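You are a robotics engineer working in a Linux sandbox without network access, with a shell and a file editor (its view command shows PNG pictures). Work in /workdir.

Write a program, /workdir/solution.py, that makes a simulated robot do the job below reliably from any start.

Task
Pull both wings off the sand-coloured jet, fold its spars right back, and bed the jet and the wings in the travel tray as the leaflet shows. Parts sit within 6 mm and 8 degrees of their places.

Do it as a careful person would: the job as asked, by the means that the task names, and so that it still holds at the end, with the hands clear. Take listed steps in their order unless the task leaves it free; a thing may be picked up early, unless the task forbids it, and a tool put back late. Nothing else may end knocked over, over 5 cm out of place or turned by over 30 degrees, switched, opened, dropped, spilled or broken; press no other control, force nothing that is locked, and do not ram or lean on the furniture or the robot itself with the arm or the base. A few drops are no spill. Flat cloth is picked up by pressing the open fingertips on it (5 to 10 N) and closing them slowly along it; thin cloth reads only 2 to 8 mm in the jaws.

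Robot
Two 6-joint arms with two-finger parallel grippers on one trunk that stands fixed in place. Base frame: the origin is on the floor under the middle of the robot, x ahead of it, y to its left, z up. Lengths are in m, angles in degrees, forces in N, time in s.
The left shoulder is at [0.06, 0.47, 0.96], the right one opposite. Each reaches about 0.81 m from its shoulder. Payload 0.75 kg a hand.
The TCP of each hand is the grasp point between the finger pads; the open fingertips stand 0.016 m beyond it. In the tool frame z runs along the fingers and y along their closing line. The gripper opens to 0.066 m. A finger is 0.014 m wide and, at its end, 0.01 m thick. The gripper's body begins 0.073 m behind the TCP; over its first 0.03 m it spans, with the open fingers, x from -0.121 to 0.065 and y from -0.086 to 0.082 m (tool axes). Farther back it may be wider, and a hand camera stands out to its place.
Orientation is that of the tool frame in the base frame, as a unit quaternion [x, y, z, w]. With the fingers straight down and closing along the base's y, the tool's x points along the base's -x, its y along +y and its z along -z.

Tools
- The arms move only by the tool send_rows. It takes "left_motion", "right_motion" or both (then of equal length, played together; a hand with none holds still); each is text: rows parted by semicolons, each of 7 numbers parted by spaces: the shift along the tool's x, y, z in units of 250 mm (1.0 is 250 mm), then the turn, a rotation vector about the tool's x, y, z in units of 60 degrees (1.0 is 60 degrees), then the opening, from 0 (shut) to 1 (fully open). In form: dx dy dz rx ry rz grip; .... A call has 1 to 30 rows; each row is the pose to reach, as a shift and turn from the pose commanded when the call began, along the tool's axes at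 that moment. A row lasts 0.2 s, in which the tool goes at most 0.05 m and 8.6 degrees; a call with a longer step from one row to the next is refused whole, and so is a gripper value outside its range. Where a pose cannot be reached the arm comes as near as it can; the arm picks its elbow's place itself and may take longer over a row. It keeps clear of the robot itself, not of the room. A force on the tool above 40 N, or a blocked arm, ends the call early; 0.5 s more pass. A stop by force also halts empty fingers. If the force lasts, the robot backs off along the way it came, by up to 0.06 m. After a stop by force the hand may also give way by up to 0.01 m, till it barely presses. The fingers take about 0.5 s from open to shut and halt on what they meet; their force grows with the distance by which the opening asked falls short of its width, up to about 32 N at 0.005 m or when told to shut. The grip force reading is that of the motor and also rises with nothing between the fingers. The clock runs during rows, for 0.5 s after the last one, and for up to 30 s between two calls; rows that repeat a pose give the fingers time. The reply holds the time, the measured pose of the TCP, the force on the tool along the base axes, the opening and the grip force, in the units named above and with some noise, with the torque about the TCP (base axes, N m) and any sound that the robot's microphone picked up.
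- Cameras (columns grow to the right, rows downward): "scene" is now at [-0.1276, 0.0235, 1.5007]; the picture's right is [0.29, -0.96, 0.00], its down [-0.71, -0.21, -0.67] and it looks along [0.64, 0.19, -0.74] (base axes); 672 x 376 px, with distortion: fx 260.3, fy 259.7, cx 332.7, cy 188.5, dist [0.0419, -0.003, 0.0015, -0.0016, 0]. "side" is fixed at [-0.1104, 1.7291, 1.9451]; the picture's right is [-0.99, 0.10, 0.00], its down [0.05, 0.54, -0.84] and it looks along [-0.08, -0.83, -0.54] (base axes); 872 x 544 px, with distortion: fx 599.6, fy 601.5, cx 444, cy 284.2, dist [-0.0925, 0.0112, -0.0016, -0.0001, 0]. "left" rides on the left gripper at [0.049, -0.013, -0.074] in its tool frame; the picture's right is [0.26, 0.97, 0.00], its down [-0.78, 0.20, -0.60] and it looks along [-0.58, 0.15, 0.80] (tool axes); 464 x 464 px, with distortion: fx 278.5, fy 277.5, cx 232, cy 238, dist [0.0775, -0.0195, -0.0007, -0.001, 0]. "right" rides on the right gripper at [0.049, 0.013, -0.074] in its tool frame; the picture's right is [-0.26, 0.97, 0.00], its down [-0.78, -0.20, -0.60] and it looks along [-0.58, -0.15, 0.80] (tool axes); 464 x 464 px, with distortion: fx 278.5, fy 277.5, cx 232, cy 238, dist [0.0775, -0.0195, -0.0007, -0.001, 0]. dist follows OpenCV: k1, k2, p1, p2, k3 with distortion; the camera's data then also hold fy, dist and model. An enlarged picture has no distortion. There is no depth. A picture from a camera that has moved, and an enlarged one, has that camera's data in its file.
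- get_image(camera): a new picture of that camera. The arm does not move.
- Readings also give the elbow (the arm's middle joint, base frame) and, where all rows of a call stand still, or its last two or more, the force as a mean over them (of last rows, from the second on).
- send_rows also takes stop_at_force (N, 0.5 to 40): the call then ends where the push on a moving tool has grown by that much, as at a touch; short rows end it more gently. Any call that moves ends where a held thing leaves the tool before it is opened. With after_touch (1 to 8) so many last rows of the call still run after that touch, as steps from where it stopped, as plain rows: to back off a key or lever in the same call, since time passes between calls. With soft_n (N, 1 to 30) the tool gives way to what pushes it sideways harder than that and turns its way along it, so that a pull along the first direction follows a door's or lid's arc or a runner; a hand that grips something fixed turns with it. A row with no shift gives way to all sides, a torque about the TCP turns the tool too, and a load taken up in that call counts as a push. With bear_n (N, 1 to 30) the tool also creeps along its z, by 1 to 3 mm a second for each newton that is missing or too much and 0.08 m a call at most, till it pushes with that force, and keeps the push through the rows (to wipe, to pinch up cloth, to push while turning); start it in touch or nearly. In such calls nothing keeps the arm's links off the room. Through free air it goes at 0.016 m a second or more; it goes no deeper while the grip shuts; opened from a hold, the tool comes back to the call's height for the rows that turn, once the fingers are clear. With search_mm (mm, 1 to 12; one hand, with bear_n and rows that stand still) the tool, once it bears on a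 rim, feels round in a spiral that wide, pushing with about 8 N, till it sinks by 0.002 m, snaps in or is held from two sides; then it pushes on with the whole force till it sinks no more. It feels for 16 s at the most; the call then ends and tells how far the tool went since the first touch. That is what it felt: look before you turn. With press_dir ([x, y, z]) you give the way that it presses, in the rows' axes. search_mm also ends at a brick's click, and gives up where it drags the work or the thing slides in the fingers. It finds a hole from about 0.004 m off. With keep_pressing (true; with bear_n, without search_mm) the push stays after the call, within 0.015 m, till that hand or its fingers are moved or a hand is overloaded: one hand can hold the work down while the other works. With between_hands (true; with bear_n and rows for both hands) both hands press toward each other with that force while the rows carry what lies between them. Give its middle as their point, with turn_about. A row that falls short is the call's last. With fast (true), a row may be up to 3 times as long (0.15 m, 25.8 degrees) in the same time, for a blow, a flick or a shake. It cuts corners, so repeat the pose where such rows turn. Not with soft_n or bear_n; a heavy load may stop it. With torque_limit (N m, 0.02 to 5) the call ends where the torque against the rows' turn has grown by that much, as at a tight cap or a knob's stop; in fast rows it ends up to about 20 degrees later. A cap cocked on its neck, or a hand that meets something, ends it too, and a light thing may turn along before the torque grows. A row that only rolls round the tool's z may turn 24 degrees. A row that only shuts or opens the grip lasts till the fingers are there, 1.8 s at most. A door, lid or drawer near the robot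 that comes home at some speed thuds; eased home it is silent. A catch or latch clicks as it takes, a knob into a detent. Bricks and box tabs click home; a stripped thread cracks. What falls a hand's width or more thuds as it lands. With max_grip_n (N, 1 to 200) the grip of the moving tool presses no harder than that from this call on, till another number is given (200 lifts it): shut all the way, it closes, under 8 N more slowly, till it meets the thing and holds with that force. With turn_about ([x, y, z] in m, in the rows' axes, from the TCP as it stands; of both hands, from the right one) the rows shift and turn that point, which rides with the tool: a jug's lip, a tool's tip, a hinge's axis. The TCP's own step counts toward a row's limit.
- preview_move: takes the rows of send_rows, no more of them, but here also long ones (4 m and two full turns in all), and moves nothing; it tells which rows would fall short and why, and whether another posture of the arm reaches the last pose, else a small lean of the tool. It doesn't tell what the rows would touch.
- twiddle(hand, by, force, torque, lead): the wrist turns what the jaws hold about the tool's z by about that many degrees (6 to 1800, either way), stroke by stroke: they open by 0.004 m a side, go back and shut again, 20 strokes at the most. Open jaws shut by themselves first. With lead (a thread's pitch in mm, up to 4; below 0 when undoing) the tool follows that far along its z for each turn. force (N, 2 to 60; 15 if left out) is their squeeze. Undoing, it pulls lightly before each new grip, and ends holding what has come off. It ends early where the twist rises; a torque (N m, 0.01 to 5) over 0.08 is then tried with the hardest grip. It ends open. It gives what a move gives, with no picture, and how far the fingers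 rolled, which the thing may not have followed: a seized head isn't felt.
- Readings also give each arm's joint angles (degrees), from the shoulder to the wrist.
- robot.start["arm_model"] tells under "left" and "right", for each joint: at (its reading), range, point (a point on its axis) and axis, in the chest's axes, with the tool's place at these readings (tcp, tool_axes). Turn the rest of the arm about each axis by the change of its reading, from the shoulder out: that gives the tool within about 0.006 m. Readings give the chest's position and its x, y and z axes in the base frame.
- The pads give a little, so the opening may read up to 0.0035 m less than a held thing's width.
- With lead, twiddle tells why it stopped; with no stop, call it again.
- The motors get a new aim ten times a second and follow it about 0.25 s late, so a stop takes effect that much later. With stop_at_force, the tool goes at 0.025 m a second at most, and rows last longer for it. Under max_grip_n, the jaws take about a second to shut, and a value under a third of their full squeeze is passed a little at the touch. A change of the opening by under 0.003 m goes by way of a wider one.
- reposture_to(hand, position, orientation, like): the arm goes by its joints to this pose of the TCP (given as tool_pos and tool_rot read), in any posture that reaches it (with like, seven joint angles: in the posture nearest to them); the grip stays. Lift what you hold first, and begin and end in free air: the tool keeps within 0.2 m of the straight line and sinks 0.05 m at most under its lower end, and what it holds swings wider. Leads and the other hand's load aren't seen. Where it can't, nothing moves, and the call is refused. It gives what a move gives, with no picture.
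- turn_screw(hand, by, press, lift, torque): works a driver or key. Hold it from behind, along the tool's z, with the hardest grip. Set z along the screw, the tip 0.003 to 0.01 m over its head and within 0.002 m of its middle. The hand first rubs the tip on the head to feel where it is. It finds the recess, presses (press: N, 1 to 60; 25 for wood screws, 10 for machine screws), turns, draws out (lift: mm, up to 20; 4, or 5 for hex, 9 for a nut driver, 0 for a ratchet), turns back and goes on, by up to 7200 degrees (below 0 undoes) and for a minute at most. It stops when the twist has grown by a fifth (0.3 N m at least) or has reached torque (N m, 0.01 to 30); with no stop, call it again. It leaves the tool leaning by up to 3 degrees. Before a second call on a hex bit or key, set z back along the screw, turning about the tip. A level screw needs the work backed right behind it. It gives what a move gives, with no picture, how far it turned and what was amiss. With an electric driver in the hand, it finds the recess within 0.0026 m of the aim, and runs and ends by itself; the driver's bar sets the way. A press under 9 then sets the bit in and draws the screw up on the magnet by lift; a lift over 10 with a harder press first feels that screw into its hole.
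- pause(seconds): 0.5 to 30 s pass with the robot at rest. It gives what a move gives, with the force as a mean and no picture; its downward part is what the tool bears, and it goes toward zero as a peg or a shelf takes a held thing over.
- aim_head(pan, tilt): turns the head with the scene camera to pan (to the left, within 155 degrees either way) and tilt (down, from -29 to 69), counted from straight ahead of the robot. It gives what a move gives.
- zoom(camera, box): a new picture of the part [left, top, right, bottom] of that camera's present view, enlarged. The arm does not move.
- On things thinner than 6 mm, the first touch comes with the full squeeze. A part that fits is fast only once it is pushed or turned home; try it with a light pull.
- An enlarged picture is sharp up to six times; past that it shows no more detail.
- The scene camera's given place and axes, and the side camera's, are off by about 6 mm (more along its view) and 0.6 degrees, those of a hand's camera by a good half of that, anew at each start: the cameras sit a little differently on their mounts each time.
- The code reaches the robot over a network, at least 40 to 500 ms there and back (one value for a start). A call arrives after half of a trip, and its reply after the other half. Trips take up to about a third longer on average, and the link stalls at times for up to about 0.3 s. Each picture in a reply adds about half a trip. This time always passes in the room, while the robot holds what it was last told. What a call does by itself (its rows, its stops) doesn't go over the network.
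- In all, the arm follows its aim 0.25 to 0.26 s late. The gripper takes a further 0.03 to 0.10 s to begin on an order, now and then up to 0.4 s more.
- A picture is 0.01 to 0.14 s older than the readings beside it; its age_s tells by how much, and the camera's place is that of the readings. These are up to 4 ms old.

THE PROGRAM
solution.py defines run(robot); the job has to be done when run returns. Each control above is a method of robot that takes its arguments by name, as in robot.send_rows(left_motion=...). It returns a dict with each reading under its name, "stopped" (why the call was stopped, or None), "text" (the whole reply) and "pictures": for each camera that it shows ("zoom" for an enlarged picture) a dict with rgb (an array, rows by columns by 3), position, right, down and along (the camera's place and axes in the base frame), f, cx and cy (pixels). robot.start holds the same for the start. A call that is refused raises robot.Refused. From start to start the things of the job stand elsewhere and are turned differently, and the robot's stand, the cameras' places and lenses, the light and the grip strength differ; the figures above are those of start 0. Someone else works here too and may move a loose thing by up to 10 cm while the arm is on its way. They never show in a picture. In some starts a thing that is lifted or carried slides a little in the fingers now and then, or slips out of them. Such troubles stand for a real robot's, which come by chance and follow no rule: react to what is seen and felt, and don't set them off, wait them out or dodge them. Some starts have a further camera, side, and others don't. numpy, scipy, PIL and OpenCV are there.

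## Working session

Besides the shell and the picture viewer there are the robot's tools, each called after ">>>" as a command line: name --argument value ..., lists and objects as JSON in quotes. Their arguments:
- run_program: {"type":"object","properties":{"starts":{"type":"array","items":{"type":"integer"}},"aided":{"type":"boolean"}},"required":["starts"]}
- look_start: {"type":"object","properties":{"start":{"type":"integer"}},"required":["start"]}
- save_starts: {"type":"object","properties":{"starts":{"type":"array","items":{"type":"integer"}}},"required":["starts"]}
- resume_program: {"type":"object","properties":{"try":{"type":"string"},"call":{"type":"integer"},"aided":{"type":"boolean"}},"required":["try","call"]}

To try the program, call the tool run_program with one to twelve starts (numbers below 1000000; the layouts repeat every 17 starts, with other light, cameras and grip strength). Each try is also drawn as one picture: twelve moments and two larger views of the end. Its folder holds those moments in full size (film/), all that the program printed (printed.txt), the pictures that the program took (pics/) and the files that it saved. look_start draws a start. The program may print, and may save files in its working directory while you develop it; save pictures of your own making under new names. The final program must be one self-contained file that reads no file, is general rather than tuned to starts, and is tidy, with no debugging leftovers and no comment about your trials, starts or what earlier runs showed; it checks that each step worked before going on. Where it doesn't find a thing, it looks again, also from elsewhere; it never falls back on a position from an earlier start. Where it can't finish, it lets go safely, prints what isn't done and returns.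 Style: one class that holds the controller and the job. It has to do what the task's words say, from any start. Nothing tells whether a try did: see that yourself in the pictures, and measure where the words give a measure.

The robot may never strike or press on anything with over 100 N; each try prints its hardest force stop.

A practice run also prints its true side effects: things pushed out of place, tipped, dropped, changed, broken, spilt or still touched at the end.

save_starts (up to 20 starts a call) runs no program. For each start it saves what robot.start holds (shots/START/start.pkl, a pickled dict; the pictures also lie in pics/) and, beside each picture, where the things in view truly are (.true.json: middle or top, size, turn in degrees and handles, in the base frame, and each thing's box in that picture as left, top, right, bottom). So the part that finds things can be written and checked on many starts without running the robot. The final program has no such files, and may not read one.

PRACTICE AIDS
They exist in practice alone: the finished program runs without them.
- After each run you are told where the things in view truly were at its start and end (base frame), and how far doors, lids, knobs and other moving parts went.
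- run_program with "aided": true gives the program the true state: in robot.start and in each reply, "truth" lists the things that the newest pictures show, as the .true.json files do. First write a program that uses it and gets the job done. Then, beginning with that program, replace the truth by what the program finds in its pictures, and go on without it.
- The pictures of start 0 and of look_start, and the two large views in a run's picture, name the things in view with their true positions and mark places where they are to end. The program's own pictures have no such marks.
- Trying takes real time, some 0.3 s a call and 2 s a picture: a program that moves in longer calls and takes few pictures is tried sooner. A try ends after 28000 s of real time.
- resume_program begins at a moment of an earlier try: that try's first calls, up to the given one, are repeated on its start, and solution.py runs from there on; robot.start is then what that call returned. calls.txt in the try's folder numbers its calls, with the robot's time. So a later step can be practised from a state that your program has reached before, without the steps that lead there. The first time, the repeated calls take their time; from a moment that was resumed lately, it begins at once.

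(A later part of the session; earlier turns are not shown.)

>>> run_program --starts '[4,21,6,8,9,26]' --aided true

```text
start 4: the program ran to its end; ended at 217 s after 114 calls; force stops 0; side effects: none; picture: runs/016_start4/film.png
truly, at the start (base frame, m): sand-coloured jet middle [0.497, 0.278, 0.8], turned -133.0 degrees; sand-coloured port wing middle [0.347, 0.118, 0.753], turned -101.0 degrees; sand-coloured starboard wing middle [0.585, 0.119, 0.753], turned -90.0 degrees; travel board middle [0.455, -0.05, 0.747], turned -90.0 degrees; port stub spar middle [0.405, 0.298, 0.797], turned to 0.0 degrees (shut 48.0, open 0.0); travel tray middle [0.435, -0.265, 0.763], turned -90.0 degrees; starboard stub spar middle [0.524, 0.187, 0.797], turned to 0.0 degrees (shut 48.0, open 0.0)
truly, at the end (base frame, m): sand-coloured jet middle [0.485, 0.283, 0.8], turned -136.0 degrees; sand-coloured port wing middle [0.347, 0.118, 0.753], turned -102.0 degrees; sand-coloured starboard wing middle [0.585, 0.119, 0.753], turned -90.0 degrees; starboard stub spar middle [0.508, 0.191, 0.797], turned to 0.1 degrees (shut 48.0, open 0.0); port stub spar middle [0.394, 0.307, 0.797], turned to 0.2 degrees (shut 48.0, open 0.0); travel board middle [0.455, -0.05, 0.747], turned -90.0 degrees
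truly, parts that move: port stub spar turns from 48 (shut) to 0 (open) degrees: 0 at the start, 0 to 0.2 on the way, 0.2 at the end; starboard stub spar turns from 48 (shut) to 0 (open) degrees: 0 at the start, 0 to 0.1 on the way, 0.1 at the end

start 21: the program ran to its end; ended at 162 s after 87 calls; force stops 0; side effects: none; picture: runs/016_start21/film.png
truly, at the start (base frame, m): sand-coloured jet middle [0.497, 0.278, 0.8], turned -133.0 degrees; sand-coloured port wing middle [0.347, 0.118, 0.753], turned -101.0 degrees; sand-coloured starboard wing middle [0.585, 0.119, 0.753], turned -90.0 degrees; travel board middle [0.455, -0.05, 0.747], turned -90.0 degrees; travel tray middle [0.435, -0.265, 0.763], turned -90.0 degrees; starboard stub spar middle [0.524, 0.187, 0.797], turned to 0.0 degrees (shut 48.0, open 0.0); port stub spar middle [0.404, 0.298, 0.797], turned to 0.0 degrees (shut 48.0, open 0.0)
truly, at the end (base frame, m): sand-coloured jet middle [0.524, 0.269, 0.8], turned -137.0 degrees; sand-coloured port wing middle [0.347, 0.118, 0.753], turned -101.0 degrees; sand-coloured starboard wing middle [0.585, 0.119, 0.753], turned -90.0 degrees; starboard stub spar middle [0.545, 0.177, 0.797], turned to 0.1 degrees (shut 48.0, open 0.0); port stub spar middle [0.433, 0.295, 0.797], turned to 0.1 degrees (shut 48.0, open 0.0); travel board middle [0.455, -0.05, 0.747], turned -90.0 degrees; gear housing middle [0.567, 0.465, 0.431], turned -90.0 degrees; engine kit board middle [0.685, 0.265, 0.418], turned -90.0 degrees
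truly, parts that move: starboard stub spar turns from 48 (shut) to 0 (open) degrees: 0 at the start, 0 to 0.1 on the way, 0.1 at the end; port stub spar turns from 48 (shut) to 0 (open) degrees: 0 at the start, 0 to 0.1 on the way, 0.1 at the end

start 6: the program ran to its end; ended at 134 s after 75 calls; force stops 3, the hardest at 49 N; side effects: none; picture: runs/016_start6/film.png
truly, at the start (base frame, m): sand-coloured jet middle [0.534, 0.234, 0.8], turned -129.0 degrees; sand-coloured port wing middle [0.346, 0.108, 0.753], turned -96.0 degrees; sand-coloured starboard wing middle [0.584, 0.118, 0.753], turned -90.0 degrees; port stub spar middle [0.44, 0.247, 0.797], turned to 0.0 degrees (shut 48.0, open 0.0); travel board middle [0.455, -0.05, 0.747], turned -90.0 degrees; starboard stub spar middle [0.568, 0.145, 0.797], turned to 0.0 degrees (shut 48.0, open 0.0); travel tray middle [0.435, -0.265, 0.763], turned -90.0 degrees
truly, at the end (base frame, m): sand-coloured jet middle [0.554, 0.23, 0.8], turned -126.0 degrees; sand-coloured port wing middle [0.346, 0.108, 0.753], turned -96.0 degrees; sand-coloured starboard wing middle [0.583, 0.117, 0.753], turned -83.0 degrees; starboard stub spar middle [0.591, 0.144, 0.797], turned to 0.1 degrees (shut 48.0, open 0.0); port stub spar middle [0.46, 0.239, 0.797], turned to 0.0 degrees (shut 48.0, open 0.0); travel board middle [0.455, -0.05, 0.747], turned -90.0 degrees; engine kit board middle [0.685, 0.265, 0.418], turned -90.0 degrees; gear housing middle [0.567, 0.465, 0.431], turned -90.0 degrees
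truly, parts that move: port stub spar turns from 48 (shut) to 0 (open) degrees: 0 at the start, 0 to 0 on the way, 0 at the end; starboard stub spar turns from 48 (shut) to 0 (open) degrees: 0 at the start, 0 to 0.1 on the way, 0.1 at the end

start 8: the program ran to its end; ended at 266 s after 155 calls; force stops 3, the hardest at 46 N; side effects: none; picture: runs/016_start8/film.png
truly, at the start (base frame, m): sand-coloured jet middle [0.485, 0.254, 0.8], turned -95.0 degrees; sand-coloured port wing middle [0.335, 0.128, 0.753], turned -60.0 degrees; sand-coloured starboard wing middle [0.626, 0.131, 0.753], turned -115.0 degrees; port stub spar middle [0.4, 0.212, 0.797], turned to 0.0 degrees (shut 48.0, open 0.0); starboard stub spar middle [0.562, 0.199, 0.797], turned to 0.0 degrees (shut 48.0, open 0.0); travel tray middle [0.435, -0.265, 0.763], turned -90.0 degrees; travel board middle [0.455, -0.05, 0.747], turned -90.0 degrees
truly, at the end (base frame, m): sand-coloured jet middle [0.577, 0.202, 0.8], turned -101.0 degrees; sand-coloured port wing middle [0.336, 0.128, 0.753], turned -60.0 degrees; sand-coloured starboard wing middle [0.668, 0.117, 0.748], turned -99.0 degrees; port stub spar middle [0.488, 0.17, 0.797], turned to 0.0 degrees (shut 48.0, open 0.0); starboard stub spar middle [0.648, 0.139, 0.797], turned to 0.2 degrees (shut 48.0, open 0.0); travel board middle [0.455, -0.05, 0.747], turned -90.0 degrees; engine kit board middle [0.685, 0.265, 0.418], turned -90.0 degrees
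truly, parts that move: port stub spar turns from 48 (shut) to 0 (open) degrees: 0 at the start, 0 to 0.1 on the way, 0 at the end; starboard stub spar turns from 48 (shut) to 0 (open) degrees: 0 at the start, 0 to 0.2 on the way, 0.2 at the end

start 9: the program ran to its end; ended at 318 s after 166 calls; force stops 0; side effects: none; picture: runs/016_start9/film.png
truly, at the start (base frame, m): sand-coloured jet middle [0.574, 0.248, 0.8], turned -86.0 degrees; sand-coloured port wing middle [0.445, 0.118, 0.753], turned -84.0 degrees; sand-coloured starboard wing middle [0.717, 0.137, 0.753], turned -132.0 degrees; travel board middle [0.555, -0.05, 0.747], turned -90.0 degrees; travel tray middle [0.535, -0.265, 0.763], turned -90.0 degrees; port stub spar middle [0.496, 0.194, 0.797], turned to 0.0 degrees (shut 48.0, open 0.0)
truly, at the end (base frame, m): sand-coloured jet middle [0.56, 0.291, 0.8], turned -79.0 degrees; sand-coloured port wing middle [0.445, 0.118, 0.753], turned -84.0 degrees; sand-coloured starboard wing middle [0.717, 0.137, 0.753], turned -132.0 degrees; port stub spar middle [0.489, 0.228, 0.797], turned to 0.6 degrees (shut 48.0, open 0.0); starboard stub spar middle [0.649, 0.258, 0.797], turned to 0.1 degrees (shut 48.0, open 0.0)
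truly, parts that move: port stub spar turns from 48 (shut) to 0 (open) degrees: 0 at the start, 0 to 0.7 on the way, 0.6 at the end; starboard stub spar turns from 48 (shut) to 0 (open) degrees: 0 at the start, 0 to 0.1 on the way, 0.1 at the end

start 26: the program ran to its end; ended at 326 s after 164 calls; force stops 0; side effects: none; picture: runs/016_start26/film.png
truly, at the start (base frame, m): sand-coloured jet middle [0.574, 0.248, 0.8], turned -86.0 degrees; sand-coloured port wing middle [0.445, 0.118, 0.753], turned -84.0 degrees; sand-coloured starboard wing middle [0.717, 0.137, 0.753], turned -132.0 degrees; port stub spar middle [0.496, 0.194, 0.797], turned to 0.0 degrees (shut 48.0, open 0.0); starboard stub spar middle [0.659, 0.206, 0.797], turned to 0.0 degrees (shut 48.0, open 0.0); travel board middle [0.555, -0.05, 0.747], turned -90.0 degrees; travel tray middle [0.535, -0.265, 0.763], turned -90.0 degrees
truly, at the end (base frame, m): sand-coloured jet middle [0.578, 0.279, 0.8], turned -84.0 degrees; sand-coloured port wing middle [0.445, 0.118, 0.753], turned -84.0 degrees; sand-coloured starboard wing middle [0.717, 0.137, 0.753], turned -132.0 degrees; port stub spar middle [0.502, 0.223, 0.797], turned to 0.1 degrees (shut 48.0, open 0.0); starboard stub spar middle [0.664, 0.239, 0.797], turned to 0.2 degrees (shut 48.0, open 0.0); travel board middle [0.555, -0.05, 0.747], turned -90.0 degrees
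truly, parts that move: port stub spar turns from 48 (shut) to 0 (open) degrees: 0 at the start, 0 to 0.1 on the way, 0.1 at the end; starboard stub spar turns from 48 (shut) to 0 (open) degrees: 0 at the start, 0 to 0.2 on the way, 0.2 at the end
```

```bash
cd /workdir/runs; for d in 016_*; do sed "s/^/${d#016_start} /" $d/res.txt; done | sort -k2,2 -k3,3 -k4,4 -s
```

```text
21 p-15 Y82 yaw-90 at [-4.4 81.8 37.7] w30.2 gf[32] tilt [16]
26 p-15 Y82 yaw-90 at [ 1.4 81.6 41.4] w30.0 gf[30] tilt [14]
4 p-15 Y82 yaw-90 at [ 2.1 83.2 38.1] w30.5 gf[27] tilt [17]
6 p-15 Y82 yaw-90 at [-1.  83.  44.3] w30.3 gf[29] tilt [16]
8 p-15 Y82 yaw-90 at [-1.6 83.  38.7] w30.2 gf[29] tilt [13]
9 p-15 Y82 yaw-90 at [ 0.3 83.5 42.7] w30.0 gf[33] tilt [18]
21 p0 Y70 yaw-90 at [-5.3 70.3 37.4] w30.5 gf[33, 33, 21] tilt [10, 10, 18]
21 p0 Y70 yaw-90 at [-5.6 69.4 37.4] w30.0 gf[33] tilt [18]
26 p0 Y70 yaw-90 at [ 1.7 70.4 46.9] w30.4 gf[30] tilt [20]
26 p0 Y70 yaw-90 at [ 1.2 70.3 45. ] w30.1 gf[30] tilt [17]
4 p0 Y70 yaw-90 at [ 3.1 69.4 48.4] w30.3 gf[27] tilt [17]
4 p0 Y70 yaw-90 at [ 1.9 70.  37.8] w30.5 gf[26] tilt [17]
6 p0 Y70 yaw-90 at [-0.5 70.8 71.6] w19.1 gf[29] tilt [13]
6 p0 Y70 yaw-90 at [-1.9 70.7 71.5] w18.9 gf[29, 29, 18, 15, 12, 9] tilt [9, 9, 10, 10, 10, 10]
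8 p0 Y70 yaw-90 at [-2.1 71.1 40.8] w30.3 gf[28, 29, 18] tilt [3, 3, 18]
8 p0 Y70 yaw-90 at [-1.3 69.7 41.9] w30.4 gf[29] tilt [17]
9 p0 Y70 yaw-90 at [ 1.9 71.7 42.7] w30.2 gf[33] tilt [19]
9 p0 Y70 yaw-90 at [ 1.3 69.5 52.2] w30.4 gf[33, 33, 21] tilt [0, 0, 17]
21 p0 Y70 yaw90 at [-6.7 69.6 51.8] w18.6 gf[33, 33, 20, 17] tilt [12, 12, 12, 13]
26 p0 Y70 yaw90 at [-1.4 71.3 34.4] w30.2 gf[30] tilt [17]
4 p0 Y70 yaw90 at [-0.5 70.7 50.2] w30.4 gf[27, 17] tilt [9, 15]
6 p0 Y70 yaw90 at [-0.2 70.7 41.9] w30.6 gf[29] tilt [16]
8 p0 Y70 yaw90 at [-9.8 71.6 42.6] w31.0 gf[28] tilt [16]
9 p0 Y70 yaw90 at [-2.1 70.3 48.4] w30.4 gf[33] tilt [17]
21 p20 Y68 yaw-90 at [-3.4 67.  32.4] w30.4 gf[33, 33, 21] tilt [11, 11, 20]
26 p20 Y68 yaw-90 at [ 1.9 66.5 35.9] w30.2 gf[30, 30, 19, 16, 12, 9] tilt [6, 6, 7, 8, 8, 8]
4 p20 Y68 yaw-90 at [ 2.7 69.8 42.7] w30.5 gf[27] tilt [13]
6 p20 Y68 yaw-90 at [-1.1 75.  65.3] w27.5 gf[28] tilt [14]
8 p20 Y68 yaw-90 at [-2.9 79.4 64.3] w28.4 gf[28] tilt [13]
9 p20 Y68 yaw-90 at [ 1.5 68.6 35.4] w30.3 gf[33] tilt [13]
21 p20 Y68 yaw90 at [-5.1 71.1 50.9] w18.5 gf[33, 33, 20, 17, 10, 10] tilt [11, 11, 12, 12, 12, 12]
26 p20 Y68 yaw90 at [-1.  65.6 44.6] w30.0 gf[30, 30, 18] tilt [5, 5, 17]
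4 p20 Y68 yaw90 at [-0.3 67.3 35.3] w30.4 gf[27] tilt [17]
6 p20 Y68 yaw90 at [ 0.1 68.  47.8] w30.1 gf[29, 29, 18] tilt [4, 4, 18]
8 p20 Y68 yaw90 at [-10.6  83.   72.2] w19.3 gf[29, 29, 19, 15, 12, 9] tilt [8, 8, 8, 8, 9, 9]
9 p20 Y68 yaw90 at [-2.  67.1 47.9] w30.1 gf[19, 19, 19, 19] tilt [0, 0, 0, 0]
26 p35 Y66 yaw-90 at [ 1.6 72.6 47.3] w30.2 gf[30, 30, 18] tilt [1, 1, 20]
4 p35 Y66 yaw-90 at [ 2.6 77.3 58.9] w29.1 gf[26, 17, 17, 11, 9] tilt [7, 8, 9, 9, 9]
8 p35 Y66 yaw-90 at [-2.2 79.  60.6] w29.2 gf[28, 28, 18, 15, 12, 9] tilt [12, 12, 12, 12, 12, 12]
9 p35 Y66 yaw-90 at [ 0.7 74.7 48. ] w30.0 gf[33, 33, 20] tilt [3, 3, 18]
26 p35 Y66 yaw90 at [-0.4 64.9 34.2] w30.5 gf[30, 30, 19, 15, 12, 9] tilt [9, 9, 9, 9, 9, 9]
26 p35 Y66 yaw90 at [-1.  65.5 44.2] w30.1 gf[30, 30, 19] tilt [1, 1, 18]
4 p35 Y66 yaw90 at [ 0.3 67.  50.6] w30.3 gf[27, 17] tilt [1, 15]
4 p35 Y66 yaw90 at [-0.2 64.5 39.8] w30.4 gf[27, 16] tilt [5, 12]
8 p35 Y66 yaw90 at [-10.5  69.3  39.4] w30.8 gf[27] tilt [16]
8 p35 Y66 yaw90 at [-10.7  66.8  37.6] w30.9 gf[29] tilt [15]
9 p35 Y66 yaw90 at [-0.3 65.8 42.1] w30.2 gf[33, 33, 21] tilt [1, 1, 14]
9 p35 Y66 yaw90 at [-1.8 65.1 35. ] w30.4 gf[33, 33, 21, 16, 10, 11] tilt [8, 8, 8, 8, 8, 8]
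26 p48 Y68 yaw90 at [-1.6 69.2 52.3] w30.2 gf[30, 30, 19, 15] tilt [3, 3, 4, 9]
26 p48 Y68 yaw90 at [-1.  68.7 43.7] w30.6 gf[30, 30, 19] tilt [2, 2, 5]
8 p48 Y68 yaw90 at [-10.2  70.4  34.6] w30.8 gf[29, 29, 19, 15, 12, 9] tilt [4, 4, 5, 5, 5, 5]
8 p48 Y68 yaw90 at [-10.3  68.9  34.2] w30.9 gf[28, 29, 18, 14, 12, 9] tilt [3, 3, 3, 3, 4, 4]
9 p48 Y68 yaw90 at [-2.  68.2 41.4] w30.5 gf[32, 33, 20, 16, 10, 10] tilt [1, 1, 2, 2, 2, 2]
9 p48 Y68 yaw90 at [-1.7 71.6 44. ] w30.4 gf[32, 34, 20] tilt [1, 1, 8]
26 p48 Y80 yaw90 at [-0.5 79.1 45.8] w30.2 gf[30, 30, 19] tilt [1, 1, 17]
8 p48 Y80 yaw90 at [-10.7  82.9  38.9] w30.6 gf[29] tilt [16]
9 p48 Y80 yaw90 at [-1.5 79.  37.6] w30.4 gf[33, 33, 21, 17, 11, 11] tilt [12, 12, 12, 12, 12, 12]
```

```bash
cd /workdir && ls -la . src dev runs | head -100 && wc -l src/* && cat build.sh
```

```text
.:
total 88
drwxr-xr-x  9 agent agent  4096 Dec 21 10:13 .
drwxr-xr-x 22 root  root   4096 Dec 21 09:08 ..
-rwxr-xr-x  1 agent agent   194 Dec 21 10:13 build.sh
drwxr-xr-x  2 agent agent  4096 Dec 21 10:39 dev
drwxr-xr-x  2 agent agent  4096 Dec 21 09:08 pics
drwxr-xr-x 37 agent agent  4096 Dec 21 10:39 runs
drwxr-xr-x 36 agent agent  4096 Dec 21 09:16 shots
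-rw-r--r--  1 agent agent 43986 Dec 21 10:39 solution.py
drwxr-xr-x  2 agent agent  4096 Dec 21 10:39 src
drwxr-xr-x  3 agent agent  4096 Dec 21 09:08 start0
drwxr-xr-x  2 agent agent  4096 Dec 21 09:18 v

dev:
total 1580
drwxr-xr-x 2 agent agent    4096 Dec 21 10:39 .
drwxr-xr-x 9 agent agent    4096 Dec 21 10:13 ..
-rw-r--r-- 1 agent agent    2132 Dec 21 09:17 base.py
-rw-r--r-- 1 agent agent    2249 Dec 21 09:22 base2.py
-rw-r--r-- 1 agent agent     544 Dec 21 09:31 data5.py
-rw-r--r-- 1 agent agent    1908 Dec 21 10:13 e1.py
-rw-r--r-- 1 agent agent    1130 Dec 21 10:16 e2.py
-rw-r--r-- 1 agent agent    1876 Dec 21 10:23 e3.py
-rw-r--r-- 1 agent agent    2067 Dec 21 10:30 e4.py
-rw-r--r-- 1 agent agent    1660 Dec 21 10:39 e5.py
-rw-r--r-- 1 agent agent    2823 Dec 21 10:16 expbase.py
-rw-r--r-- 1 agent agent 1450347 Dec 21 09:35 jetmap.npz
-rw-r--r-- 1 agent agent    1222 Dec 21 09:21 kin.py
-rw-r--r-- 1 agent agent    1168 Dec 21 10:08 lib.py
-rw-r--r-- 1 agent agent    4654 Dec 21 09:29 loc.py
-rw-r--r-- 1 agent agent     676 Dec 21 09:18 mont.py
-rw-r--r-- 1 agent agent    1051 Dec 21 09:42 plot.py
-rw-r--r-- 1 agent agent    5144 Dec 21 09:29 poses005.pkl
-rw-r--r-- 1 agent agent     176 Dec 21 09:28 scenefix.npy
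-rw-r--r-- 1 agent agent     793 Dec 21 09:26 showlog.py
-rw-r--r-- 1 agent agent     658 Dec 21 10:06 st.py
-rw-r--r-- 1 agent agent     414 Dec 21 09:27 t1.py
-rw-r--r-- 1 agent agent     857 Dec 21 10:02 t10.py
-rw-r--r-- 1 agent agent     313 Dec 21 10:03 t11.py
-rw-r--r-- 1 agent agent     455 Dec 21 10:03 t12.py
-rw-r--r-- 1 agent agent     349 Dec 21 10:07 t13.py
-rw-r--r-- 1 agent agent    1380 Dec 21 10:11 t14.py
-rw-r--r-- 1 agent agent     226 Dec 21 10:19 t15.py
-rw-r--r-- 1 agent agent     616 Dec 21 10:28 t16.py
-rw-r--r-- 1 agent agent    2594 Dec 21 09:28 t2.py
-rw-r--r-- 1 agent agent     749 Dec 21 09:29 t3.py
-rw-r--r-- 1 agent agent    1396 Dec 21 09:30 t4.py
-rw-r--r-- 1 agent agent    1493 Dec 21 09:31 t5.py
-rw-r--r-- 1 agent agent    1691 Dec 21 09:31 t6.py
-rw-r--r-- 1 agent agent     432 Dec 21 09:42 t7.py
-rw-r--r-- 1 agent agent    3506 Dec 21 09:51 t8.py
-rw-r--r-- 1 agent agent     889 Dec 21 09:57 t9.py
-rw-r--r-- 1 agent agent     261 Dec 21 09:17 truth.py
-rw-r--r-- 1 agent agent    2027 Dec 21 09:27 vis.py

runs:
total 148
drwxr-xr-x 37 agent agent 4096 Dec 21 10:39 .
drwxr-xr-x  9 agent agent 4096 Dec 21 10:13 ..
drwxr-xr-x  3 agent agent 4096 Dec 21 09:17 003_start16
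drwxr-xr-x  4 agent agent 4096 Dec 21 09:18 004_start16
drwxr-xr-x  4 agent agent 4096 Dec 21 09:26 005_start4
drwxr-xr-x  4 agent agent 4096 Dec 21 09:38 006_start4
drwxr-xr-x  4 agent agent 4096 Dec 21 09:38 006_start9
drwxr-xr-x  4 agent agent 4096 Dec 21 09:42 007_start4
drwxr-xr-x  4 agent agent 4096 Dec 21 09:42 007_start9
drwxr-xr-x  4 agent agent 4096 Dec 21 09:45 008_start4
drwxr-xr-x  4 agent agent 4096 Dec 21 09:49 009_start0
drwxr-xr-x  4 agent agent 4096 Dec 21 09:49 009_start1
drwxr-xr-x  4 agent agent 4096 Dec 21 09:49 009_start11
drwxr-xr-x  4 agent agent 4096 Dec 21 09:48 009_start12
drwxr-xr-x  4 agent agent 4096 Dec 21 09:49 009_start13
drwxr-xr-x  4 agent agent 4096 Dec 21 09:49 009_start14
drwxr-xr-x  4 agent agent 4096 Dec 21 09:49 009_start15
drwxr-xr-x  4 agent agent 4096 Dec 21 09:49 009_start2
drwxr-xr-x  4 agent agent 4096 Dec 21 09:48 009_start3
drwxr-xr-x  4 agent agent 4096 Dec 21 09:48 009_start5
drwxr-xr-x  4 agent agent 4096 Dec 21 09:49 009_start7
drwxr-xr-x  4 agent agent 4096 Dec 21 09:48 009_start9
drwxr-xr-x  3 agent agent 4096 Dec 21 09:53 010_start16
drwxr-xr-x  4 agent agent 4096 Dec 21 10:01 011_start16
drwxr-xr-x  4 agent agent 4096 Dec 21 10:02 011_start4
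drwxr-xr-x  4 agent agent 4096 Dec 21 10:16 012_start16
drwxr-xr-x  4 agent agent 4096 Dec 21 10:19 013_start4
drwxr-xr-x  4 agent agent 4096 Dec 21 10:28 014_start9
drwxr-xr-x  4 agent agent 4096 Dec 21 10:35 015_start22
drwxr-xr-x  4 agent agent 4096 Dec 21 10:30 015_start5
drwxr-xr-x  4 agent agent 4096 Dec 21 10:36 015_start9
drwxr-xr-x  4 agent agent 4096 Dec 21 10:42 016_start21
drwxr-xr-x  4 agent agent 4096 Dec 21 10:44 016_start26
drwxr-xr-x  4 agent agent 4096 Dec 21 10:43 016_start4
drwxr-xr-x  4 agent agent 4096 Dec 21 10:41 016_start6
drwxr-xr-x  4 agent agent 4096 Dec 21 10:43 016_start8
drwxr-xr-x  4 agent agent 4096 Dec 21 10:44 016_start9

src:
total 52
drwxr-xr-x 2 agent agent  4096 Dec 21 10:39 .
  204 src/00_head.py
  102 src/10_models.py
  214 src/20_vision.py
  159 src/40_robot.py
  133 src/50_look.py
  812 total
#!/bin/sh
cd /workdir
if [ -n "$1" ]; then cat src/[0-8]*.py dev/expbase.py dev/$1 > solution.py; else cat src/*.py > solution.py; fi
python3 -c "compile(open('solution.py').read(),'s','exec')"
```

```bash
cd /workdir && cat src/00_head.py src/10_models.py
```

```text
"""Pack the model jet: wings off, spars back, jet and wings into the travel tray.

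Lengths are in millimetres and poses are 4 x 4 matrices. The working frame is the board's: its
origin lies in the middle of the cutting mat, x points away from the robot, y to its left, z up.
Every picture is registered to the mat's grid and the tray, which also calibrates the arm that
took it. The parts are found and followed by matching their outlines in these pictures.
"""
from itertools import product
from types import SimpleNamespace as Record

import cv2
import numpy as np
from scipy.ndimage import gaussian_filter1d
from scipy.spatial import ConvexHull
from scipy.spatial.transform import Rotation

UP = np.array([0.0, 0.0, 1.0])


# ---------------------------------------------------------------- poses

def shift(x=0.0, y=0.0, z=0.0):
    pose = np.eye(4)
    pose[:3, 3] = x, y, z
    return pose


def turn(axis, degrees):
    pose = np.eye(4)
    i, j = {"x": (1, 2), "y": (2, 0), "z": (0, 1)}[axis]
    pose[i, i] = pose[j, j] = np.cos(np.radians(degrees))
    pose[j, i] = np.sin(np.radians(degrees))
    pose[i, j] = -pose[j, i]
    return pose


def frame(axes, origin):
    pose = np.eye(4)
    pose[:3, :3], pose[:3, 3] = axes, origin
    return pose


def inverse(pose):
    return frame(pose[:3, :3].T, -pose[:3, 3] @ pose[:3, :3])


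def place(pose, points):
    return np.asarray(points, float) @ pose[:3, :3].T + pose[:3, 3]


def unit(vectors):
    return vectors / (np.linalg.norm(vectors, axis=-1, keepdims=True) + 1e-12)


def nudge(pose, step):
    """Shift a pose by step[:3] and turn it about its own origin by step[3:] (degrees)."""
    spin = Rotation.from_rotvec(step[3:], degrees=True).as_matrix()
    return frame(spin @ pose[:3, :3], pose[:3, 3] + step[:3])


def gap(start, goal):
    """The step that nudges start onto goal."""
    spin = Rotation.from_matrix(goal[:3, :3] @ start[:3, :3].T).as_rotvec(degrees=True)
    return np.r_[goal[:3, 3] - start[:3, 3], spin]


def apart(start, goal):
    """Distance and angle between two poses."""
    return np.linalg.norm(gap(start, goal).reshape(2, 3), axis=1)


def heading(pose):
    return np.degrees(np.arctan2(pose[1, 0], pose[0, 0]))


def lean(pose):
    """How far a pose's z axis is from the vertical."""
    return np.degrees(np.arccos(min(1.0, abs(pose[2, 2]))))


# ---------------------------------------------------------------- the arms

UPPER_ARM, FOREARM, WRIST, ELBOW_SET = 305.94, 300.0, 200.0, 11.31
JOINT_LOW = np.array([-120, -90, 26, -110, 8, -168])
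JOINT_HIGH = np.array([120, 66, 165, 110, 122, 168])
FULL_OPENING, FINGERTIP = 66.0, 16.0
DOWN = turn("y", 180)
LEAD_ONWARD = np.array([0.12, -0.1, 0.1, 0.18, 0.18, 0.15])
LEAD_BACK = np.array([-0.12, -2.0, -0.7, -0.18, -0.15, -0.15])

# Spread of an arm's unknown errors: its foot's pose, joint zeros, tool shift and joint slack.
ARM_SPREAD = np.r_[8, 8, 8, 0.3, 0.3, 0.7, 0.7, 1, 1.2, 3, 3, 3, 3, 2, 2,
                   0.12, 0.2, 0.2, 0.4, 0.4, 0.4]


def forward(joints):
    """The tool's pose, seen from the shoulder."""
    waist, shoulder, elbow, roll, pitch, twist = joints
    return (turn("z", waist) @ turn("y", shoulder + ELBOW_SET) @ shift(z=UPPER_ARM)
            @ turn("y", elbow - ELBOW_SET) @ shift(z=FOREARM)
            @ turn("z", roll) @ turn("y", pitch) @ turn("z", twist) @ shift(z=WRIST))


def backward(pose):
    """The joints for a tool pose seen from the shoulder; out of reach, the arm is stretched."""
    x, y, z = pose[:3, 3] - WRIST * pose[:3, 2]
    span = np.sqrt(x * x + y * y + z * z)
    bend = np.arccos(np.clip((span ** 2 - UPPER_ARM ** 2 - FOREARM ** 2)
                             / (2 * UPPER_ARM * FOREARM), -1, 1))
    rise = np.arctan2(np.hypot(x, y), z) - np.arctan2(FOREARM * np.sin(bend),
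                                                      UPPER_ARM + FOREARM * np.cos(bend))
    waist, rise, bend = np.degrees([np.arctan2(y, x), rise, bend])
    rest = (turn("z", waist) @ turn("y", rise + bend)).T[:3, :3] @ pose[:3, :3]
    wrist = np.degrees([np.arctan2(rest[1, 2], rest[0, 2]), np.arccos(np.clip(rest[2, 2], -1, 1)),
                        np.arctan2(rest[2, 1], -rest[2, 0])])
    return np.r_[waist, rise - ELBOW_SET, bend + ELBOW_SET, wrist]


# ---------------------------------------------------------------- shapes

def edges(chain, channel, spacing=5.0, closed=False, inside=None, facing=None):
    """Samples along a chain of edges. The channel is brighter on the chain's left, seen from
    above, or on the side of the point inside; with facing, the chain shows from that side only."""
    chain = np.array(list(chain) + list(chain[:1]) * closed, float)
    points, tangents = [], []
    for start, end in zip(chain[:-1], chain[1:]):
        count = max(1, round(np.linalg.norm(end - start) / spacing))
        points.append(start + np.outer((np.arange(count) + 0.5) / count, end - start))
        tangents.append(np.tile(unit(end - start), (count, 1)))
    points, tangents = np.vstack(points), np.vstack(tangents)
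    inward = np.cross(UP, tangents) if inside is None else unit(np.array(inside) - points)
    return Record(channel=channel, points=points, tangents=tangents, inward=inward,
                  facing=np.zeros_like(points) + (0 if facing is None else facing))


def merged(groups):
    """Join edge samples into one group for each channel."""
    return [Record(channel=channel, **{key: np.vstack([vars(group)[key] for group in groups
                                                       if group.channel == channel])
                                       for key in ("points", "tangents", "inward", "facing")})
            for channel in sorted({group.channel for group in groups})]


def moved(pose, groups):
    axes = pose[:3, :3].T
    return [Record(channel=group.channel, points=place(pose, group.points),
                   tangents=group.tangents @ axes, inward=group.inward @ axes,
                   facing=group.facing @ axes) for group in groups]


def solid(corners):
    """A convex solid: its corners, its face planes and points spread over its skin."""
    corners = np.array(corners, float)
    hull = ConvexHull(corners)
    skin = []
    for triangle in corners[hull.simplices]:
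        count = int(np.linalg.norm(triangle - np.roll(triangle, 1, 0), axis=1).max() / 4) + 1
        a, b = np.triu_indices(count + 1)
        skin.append(np.c_[a, b - a, count - b] @ triangle / count)
    skin = np.vstack(skin)
    skin = skin[np.unique(np.round(skin / 3.5), axis=0, return_index=True)[1]]
    return Record(corners=corners, planes=np.unique(hull.equations.round(4), axis=0),
                  skin=np.vstack([skin, corners]))


def prism(outline, bottom, top):
    return solid([(x, y, z) for x, y in outline for z in (bottom, top)])


def block(xs, ys, zs):
    return solid(list(product(xs, ys, zs)))


def rectangle(xs, ys, z):
    return [(xs[0], ys[0], z), (xs[1], ys[0], z), (xs[1], ys[1], z), (xs[0], ys[1], z)]


def depth(solids, points):
    """How far points lie outside the nearest of some solids (below zero: inside)."""
    return np.min([(points @ each.planes[:, :3].T + each.planes[:, 3]).max(-1)
                   for each in solids], axis=0)


def hidden(solids, points, eye, margin):
    """Which points the solids, grown by the margin, hide from the eye."""
    result = np.zeros(len(points), bool)
    rays = eye - points
    start = 7.0 / np.linalg.norm(rays, axis=1)
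    for each in solids:
        height = points @ each.planes[:, :3].T + each.planes[:, 3] - margin
        slope = rays @ each.planes[:, :3].T + 1e-9
        crossing = -height / slope
        enter = np.where(slope < 0, crossing, -np.inf).max(1)
        leave = np.where(slope > 0, crossing, np.inf).min(1)
        result |= np.maximum(enter, start) < np.minimum(leave, 1)
    return result


MIRROR = np.diag([-1.0, 1, 1, 1])


def both_sides(solids):
    return solids + [solid(place(MIRROR, each.corners)) for each in solids]


# The cutting mat.
MAT, MAT_COLOUR = np.array([168.0, 428.0]), np.array([79.0, 89.0, 104.0])
GRID = merged([edges([(x, -410, 0), (x, 410, 0)], "line", 12) for x in [*range(-150, 151, 20), 162]]
              + [edges([(-150, y, 0), (150, y, 0)], "line", 12)
                 for y in [*range(-410, 411, 20), -422, 422]]
              + [edges(rectangle((-168, 168), (-428, 428), 0)[::-1], "warm", 8, closed=True)])

# The tray, about its middle on the mat. The jet's nose and the wings' tips point along its y.
TRAY = np.array([123.0, 205.0])
TRAY_FLOOR, TRAY_RIM, BED_HEIGHT = 7.0, 27.0, 18.0
BED_OUTLINE = [(97.8, 66.5), (103.4, 196.5), (77.5, 182.5), (37.5, 80.2), (77.5, 65.0)]
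TRAY_SOLIDS = (
    [block((-123, 123), (-205, 205), (0, TRAY_FLOOR)), block((-13, 13), (74, 100), (0, 14))]
    + [block((-123, 123), (end * 201, end * 205), (0, TRAY_RIM)) for end in (-1, 1)]
    + both_sides([block((119, 123), (-205, 205), (0, TRAY_RIM)),
                  block((32, 108), (88, 96.5), (0, BED_HEIGHT)),
                  block((60, 110), (159, 167.5), (0, BED_HEIGHT))]
                 + [block((x - 3, x + 3), (y - 3, y + 3), (0, 25)) for x, y in
                    ((35.5, 92.3), (104.8, 92.3), (63.2, 163.2), (106.9, 163.2), (60.7, 67))]))


def tray_edges():
    half = [edges([(x, y, TRAY_FLOOR) for x, y in BED_OUTLINE], "light", 4, closed=True),
            edges([(119, 201, TRAY_FLOOR), (119, -201, TRAY_FLOOR)], "warm", 8, facing=(-1, 0, 0)),
            edges([(119, 201, TRAY_RIM), (119, -201, TRAY_RIM)], "warm", 8, facing=(1, 0, 0)),
            edges([(123, -205, TRAY_RIM), (123, 205, TRAY_RIM)], "light", 8, facing=(-1, 0, 0))]
    for end in (-1, 1):
        for y, z, side, channel in ((201, TRAY_FLOOR, -1, "warm"), (201, TRAY_RIM, 1, "warm"),
                                    (205, TRAY_RIM, -1, "light")):
            half.append(edges([(0, end * y, z), (119, end * y, z)], channel, 8,
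                              inside=(60, end * (203 + 1e4 * (203 - y)), z),
                              facing=(0, end * side, 0)))
    return merged(half + moved(MIRROR, half))


TRAY_EDGES = tray_edges()

# The jet, about the middle of its footprint: x to starboard, y forward.
DECK = [(24, -81, 54), (45.5, -69, 51), (52, -61, 51), (68, -20, 51), (35, 59, 50), (16, 59, 50)]
TAILPLANE = [(48, -160, 44), (55, -171, 44), (100, -184, 42), (108, -178, 42), (107, -169, 42),
             (48, -105, 44)]
JET_SOLIDS = (
    [solid([(side * x, y, z) for side in (-1, 1) for x, y, top in DECK[1:5] for z in (42, top + 2)]),
     solid([(side * x, y, z) for side in (-1, 1) for x, y, z in
            ((47, -160, 24), (47, -160, 47), (47, -60, 52), (40, -60, 20), (35, 50, 22),
             (35, 50, 45), (10, -186, 44), (10, -186, 38))]),
     solid([(side * x, y, z) for side in (-1, 1) for x, y, z in
            ((6, -55, 53), (15, 47, 52), (8, 47, 64), (6, 85, 69), (6, 118, 65), (15, 125, 45),
             (15, 47, 35), (10, 47, 28), (10, 125, 28), (8, 160, 44), (8, 160, 30), (1, 190, 33))]),
     block((-5, 5), (80, 94), (0, 30))]
    + both_sides([solid([(x, y, z + rise) for x, y, z in TAILPLANE for rise in (-1.5, 1.5)]),
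                  solid([(x + side, y, z) for side in (-2, 2) for x, y, z in
                         ((30, -100, 50), (30, -165, 46), (35, -190, 100), (35, -168, 100))]),
                  block((46, 55), (-68, -48), (0, 40))]))


def jet_edges():
    half = [edges(DECK, "warm", 4), edges(TAILPLANE, "warm", 4),
            edges([(11, 47, 60), (0, 47, 64)], "warm", 4),
            edges(rectangle((19, 29), (-8, 2), 53)[::-1], "warm", 4, closed=True),
            edges(rectangle((20, 27), (27, 47), 52)[::-1], "warm", 4, closed=True)]
    return merged(half + moved(MIRROR, half))


JET_EDGES = jet_edges()

# The starboard spar, about its pivot; it folds by turning clockwise.
SPAR_PIVOT, SPAR_FOLD = (56.0, -43.0, 47.0), 48.0
SPAR = [(2, -9.5), (62, -19.5), (64, -3.5), (8, 11.5)]
SPAR_SOLID = prism(SPAR, -2, 2)
SPAR_EDGES = [edges([(x, y, 1.5) for x, y in SPAR], "light", 3)]

# The starboard wing, about its middle, in the jet's axes. Its edges are sharp.
WING = [(-64.5, -27.3), (65.5, -32.5), (57.0, -11.5), (51.8, -7.0), (-50.5, 32.5), (-65.3, -7.0)]
WING_SOLID = prism(WING, -2.5, 2.5)
WING_ON_JET = (120.0, -56.0, 47.0)


def hand_solids(opening):
    """The two fingers, then the gripper's body with its camera, in the tool's frame."""
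    section = ((FINGERTIP, -7, 7, 8), (-14, -16, 12, 16), (-73, -40, 22, 36))
    shapes = [[(x, side * (opening / 2 + y), z) for z, back, front, thickness in section
               for x in (back, front) for y in (0, thickness)] for side in (-1, 1)]
    shapes.append(list(product((-121, 65), (-86, 86), (-73, -190))))
    return [Record(corners=np.array(corners, float),
                   planes=np.unique(ConvexHull(corners).equations.round(4), axis=0))
            for corners in shapes]


def finger_edges(opening):
    """The fingers' outline as the hand's camera sees it, in the tool's frame."""
    groups = []
    for side in (-1, 1):
        def at(x, y, z):
            return x, side * (opening / 2 + y), z
        inside = at(0, 6, -5)
        groups += [edges([at(3.5, 0, 16), at(-3.5, 0, 16)], "dark", 1.5, inside=inside),
                   edges([at(-5.6, 0.2, 14), at(-18.5, 3.8, -22)], "dark", 3, inside=inside),
                   edges([at(5.3, 2.9, 13.7), at(10.6, 14.4, -12.5)], "dark", 3, inside=inside)]
    return merged(groups)
```

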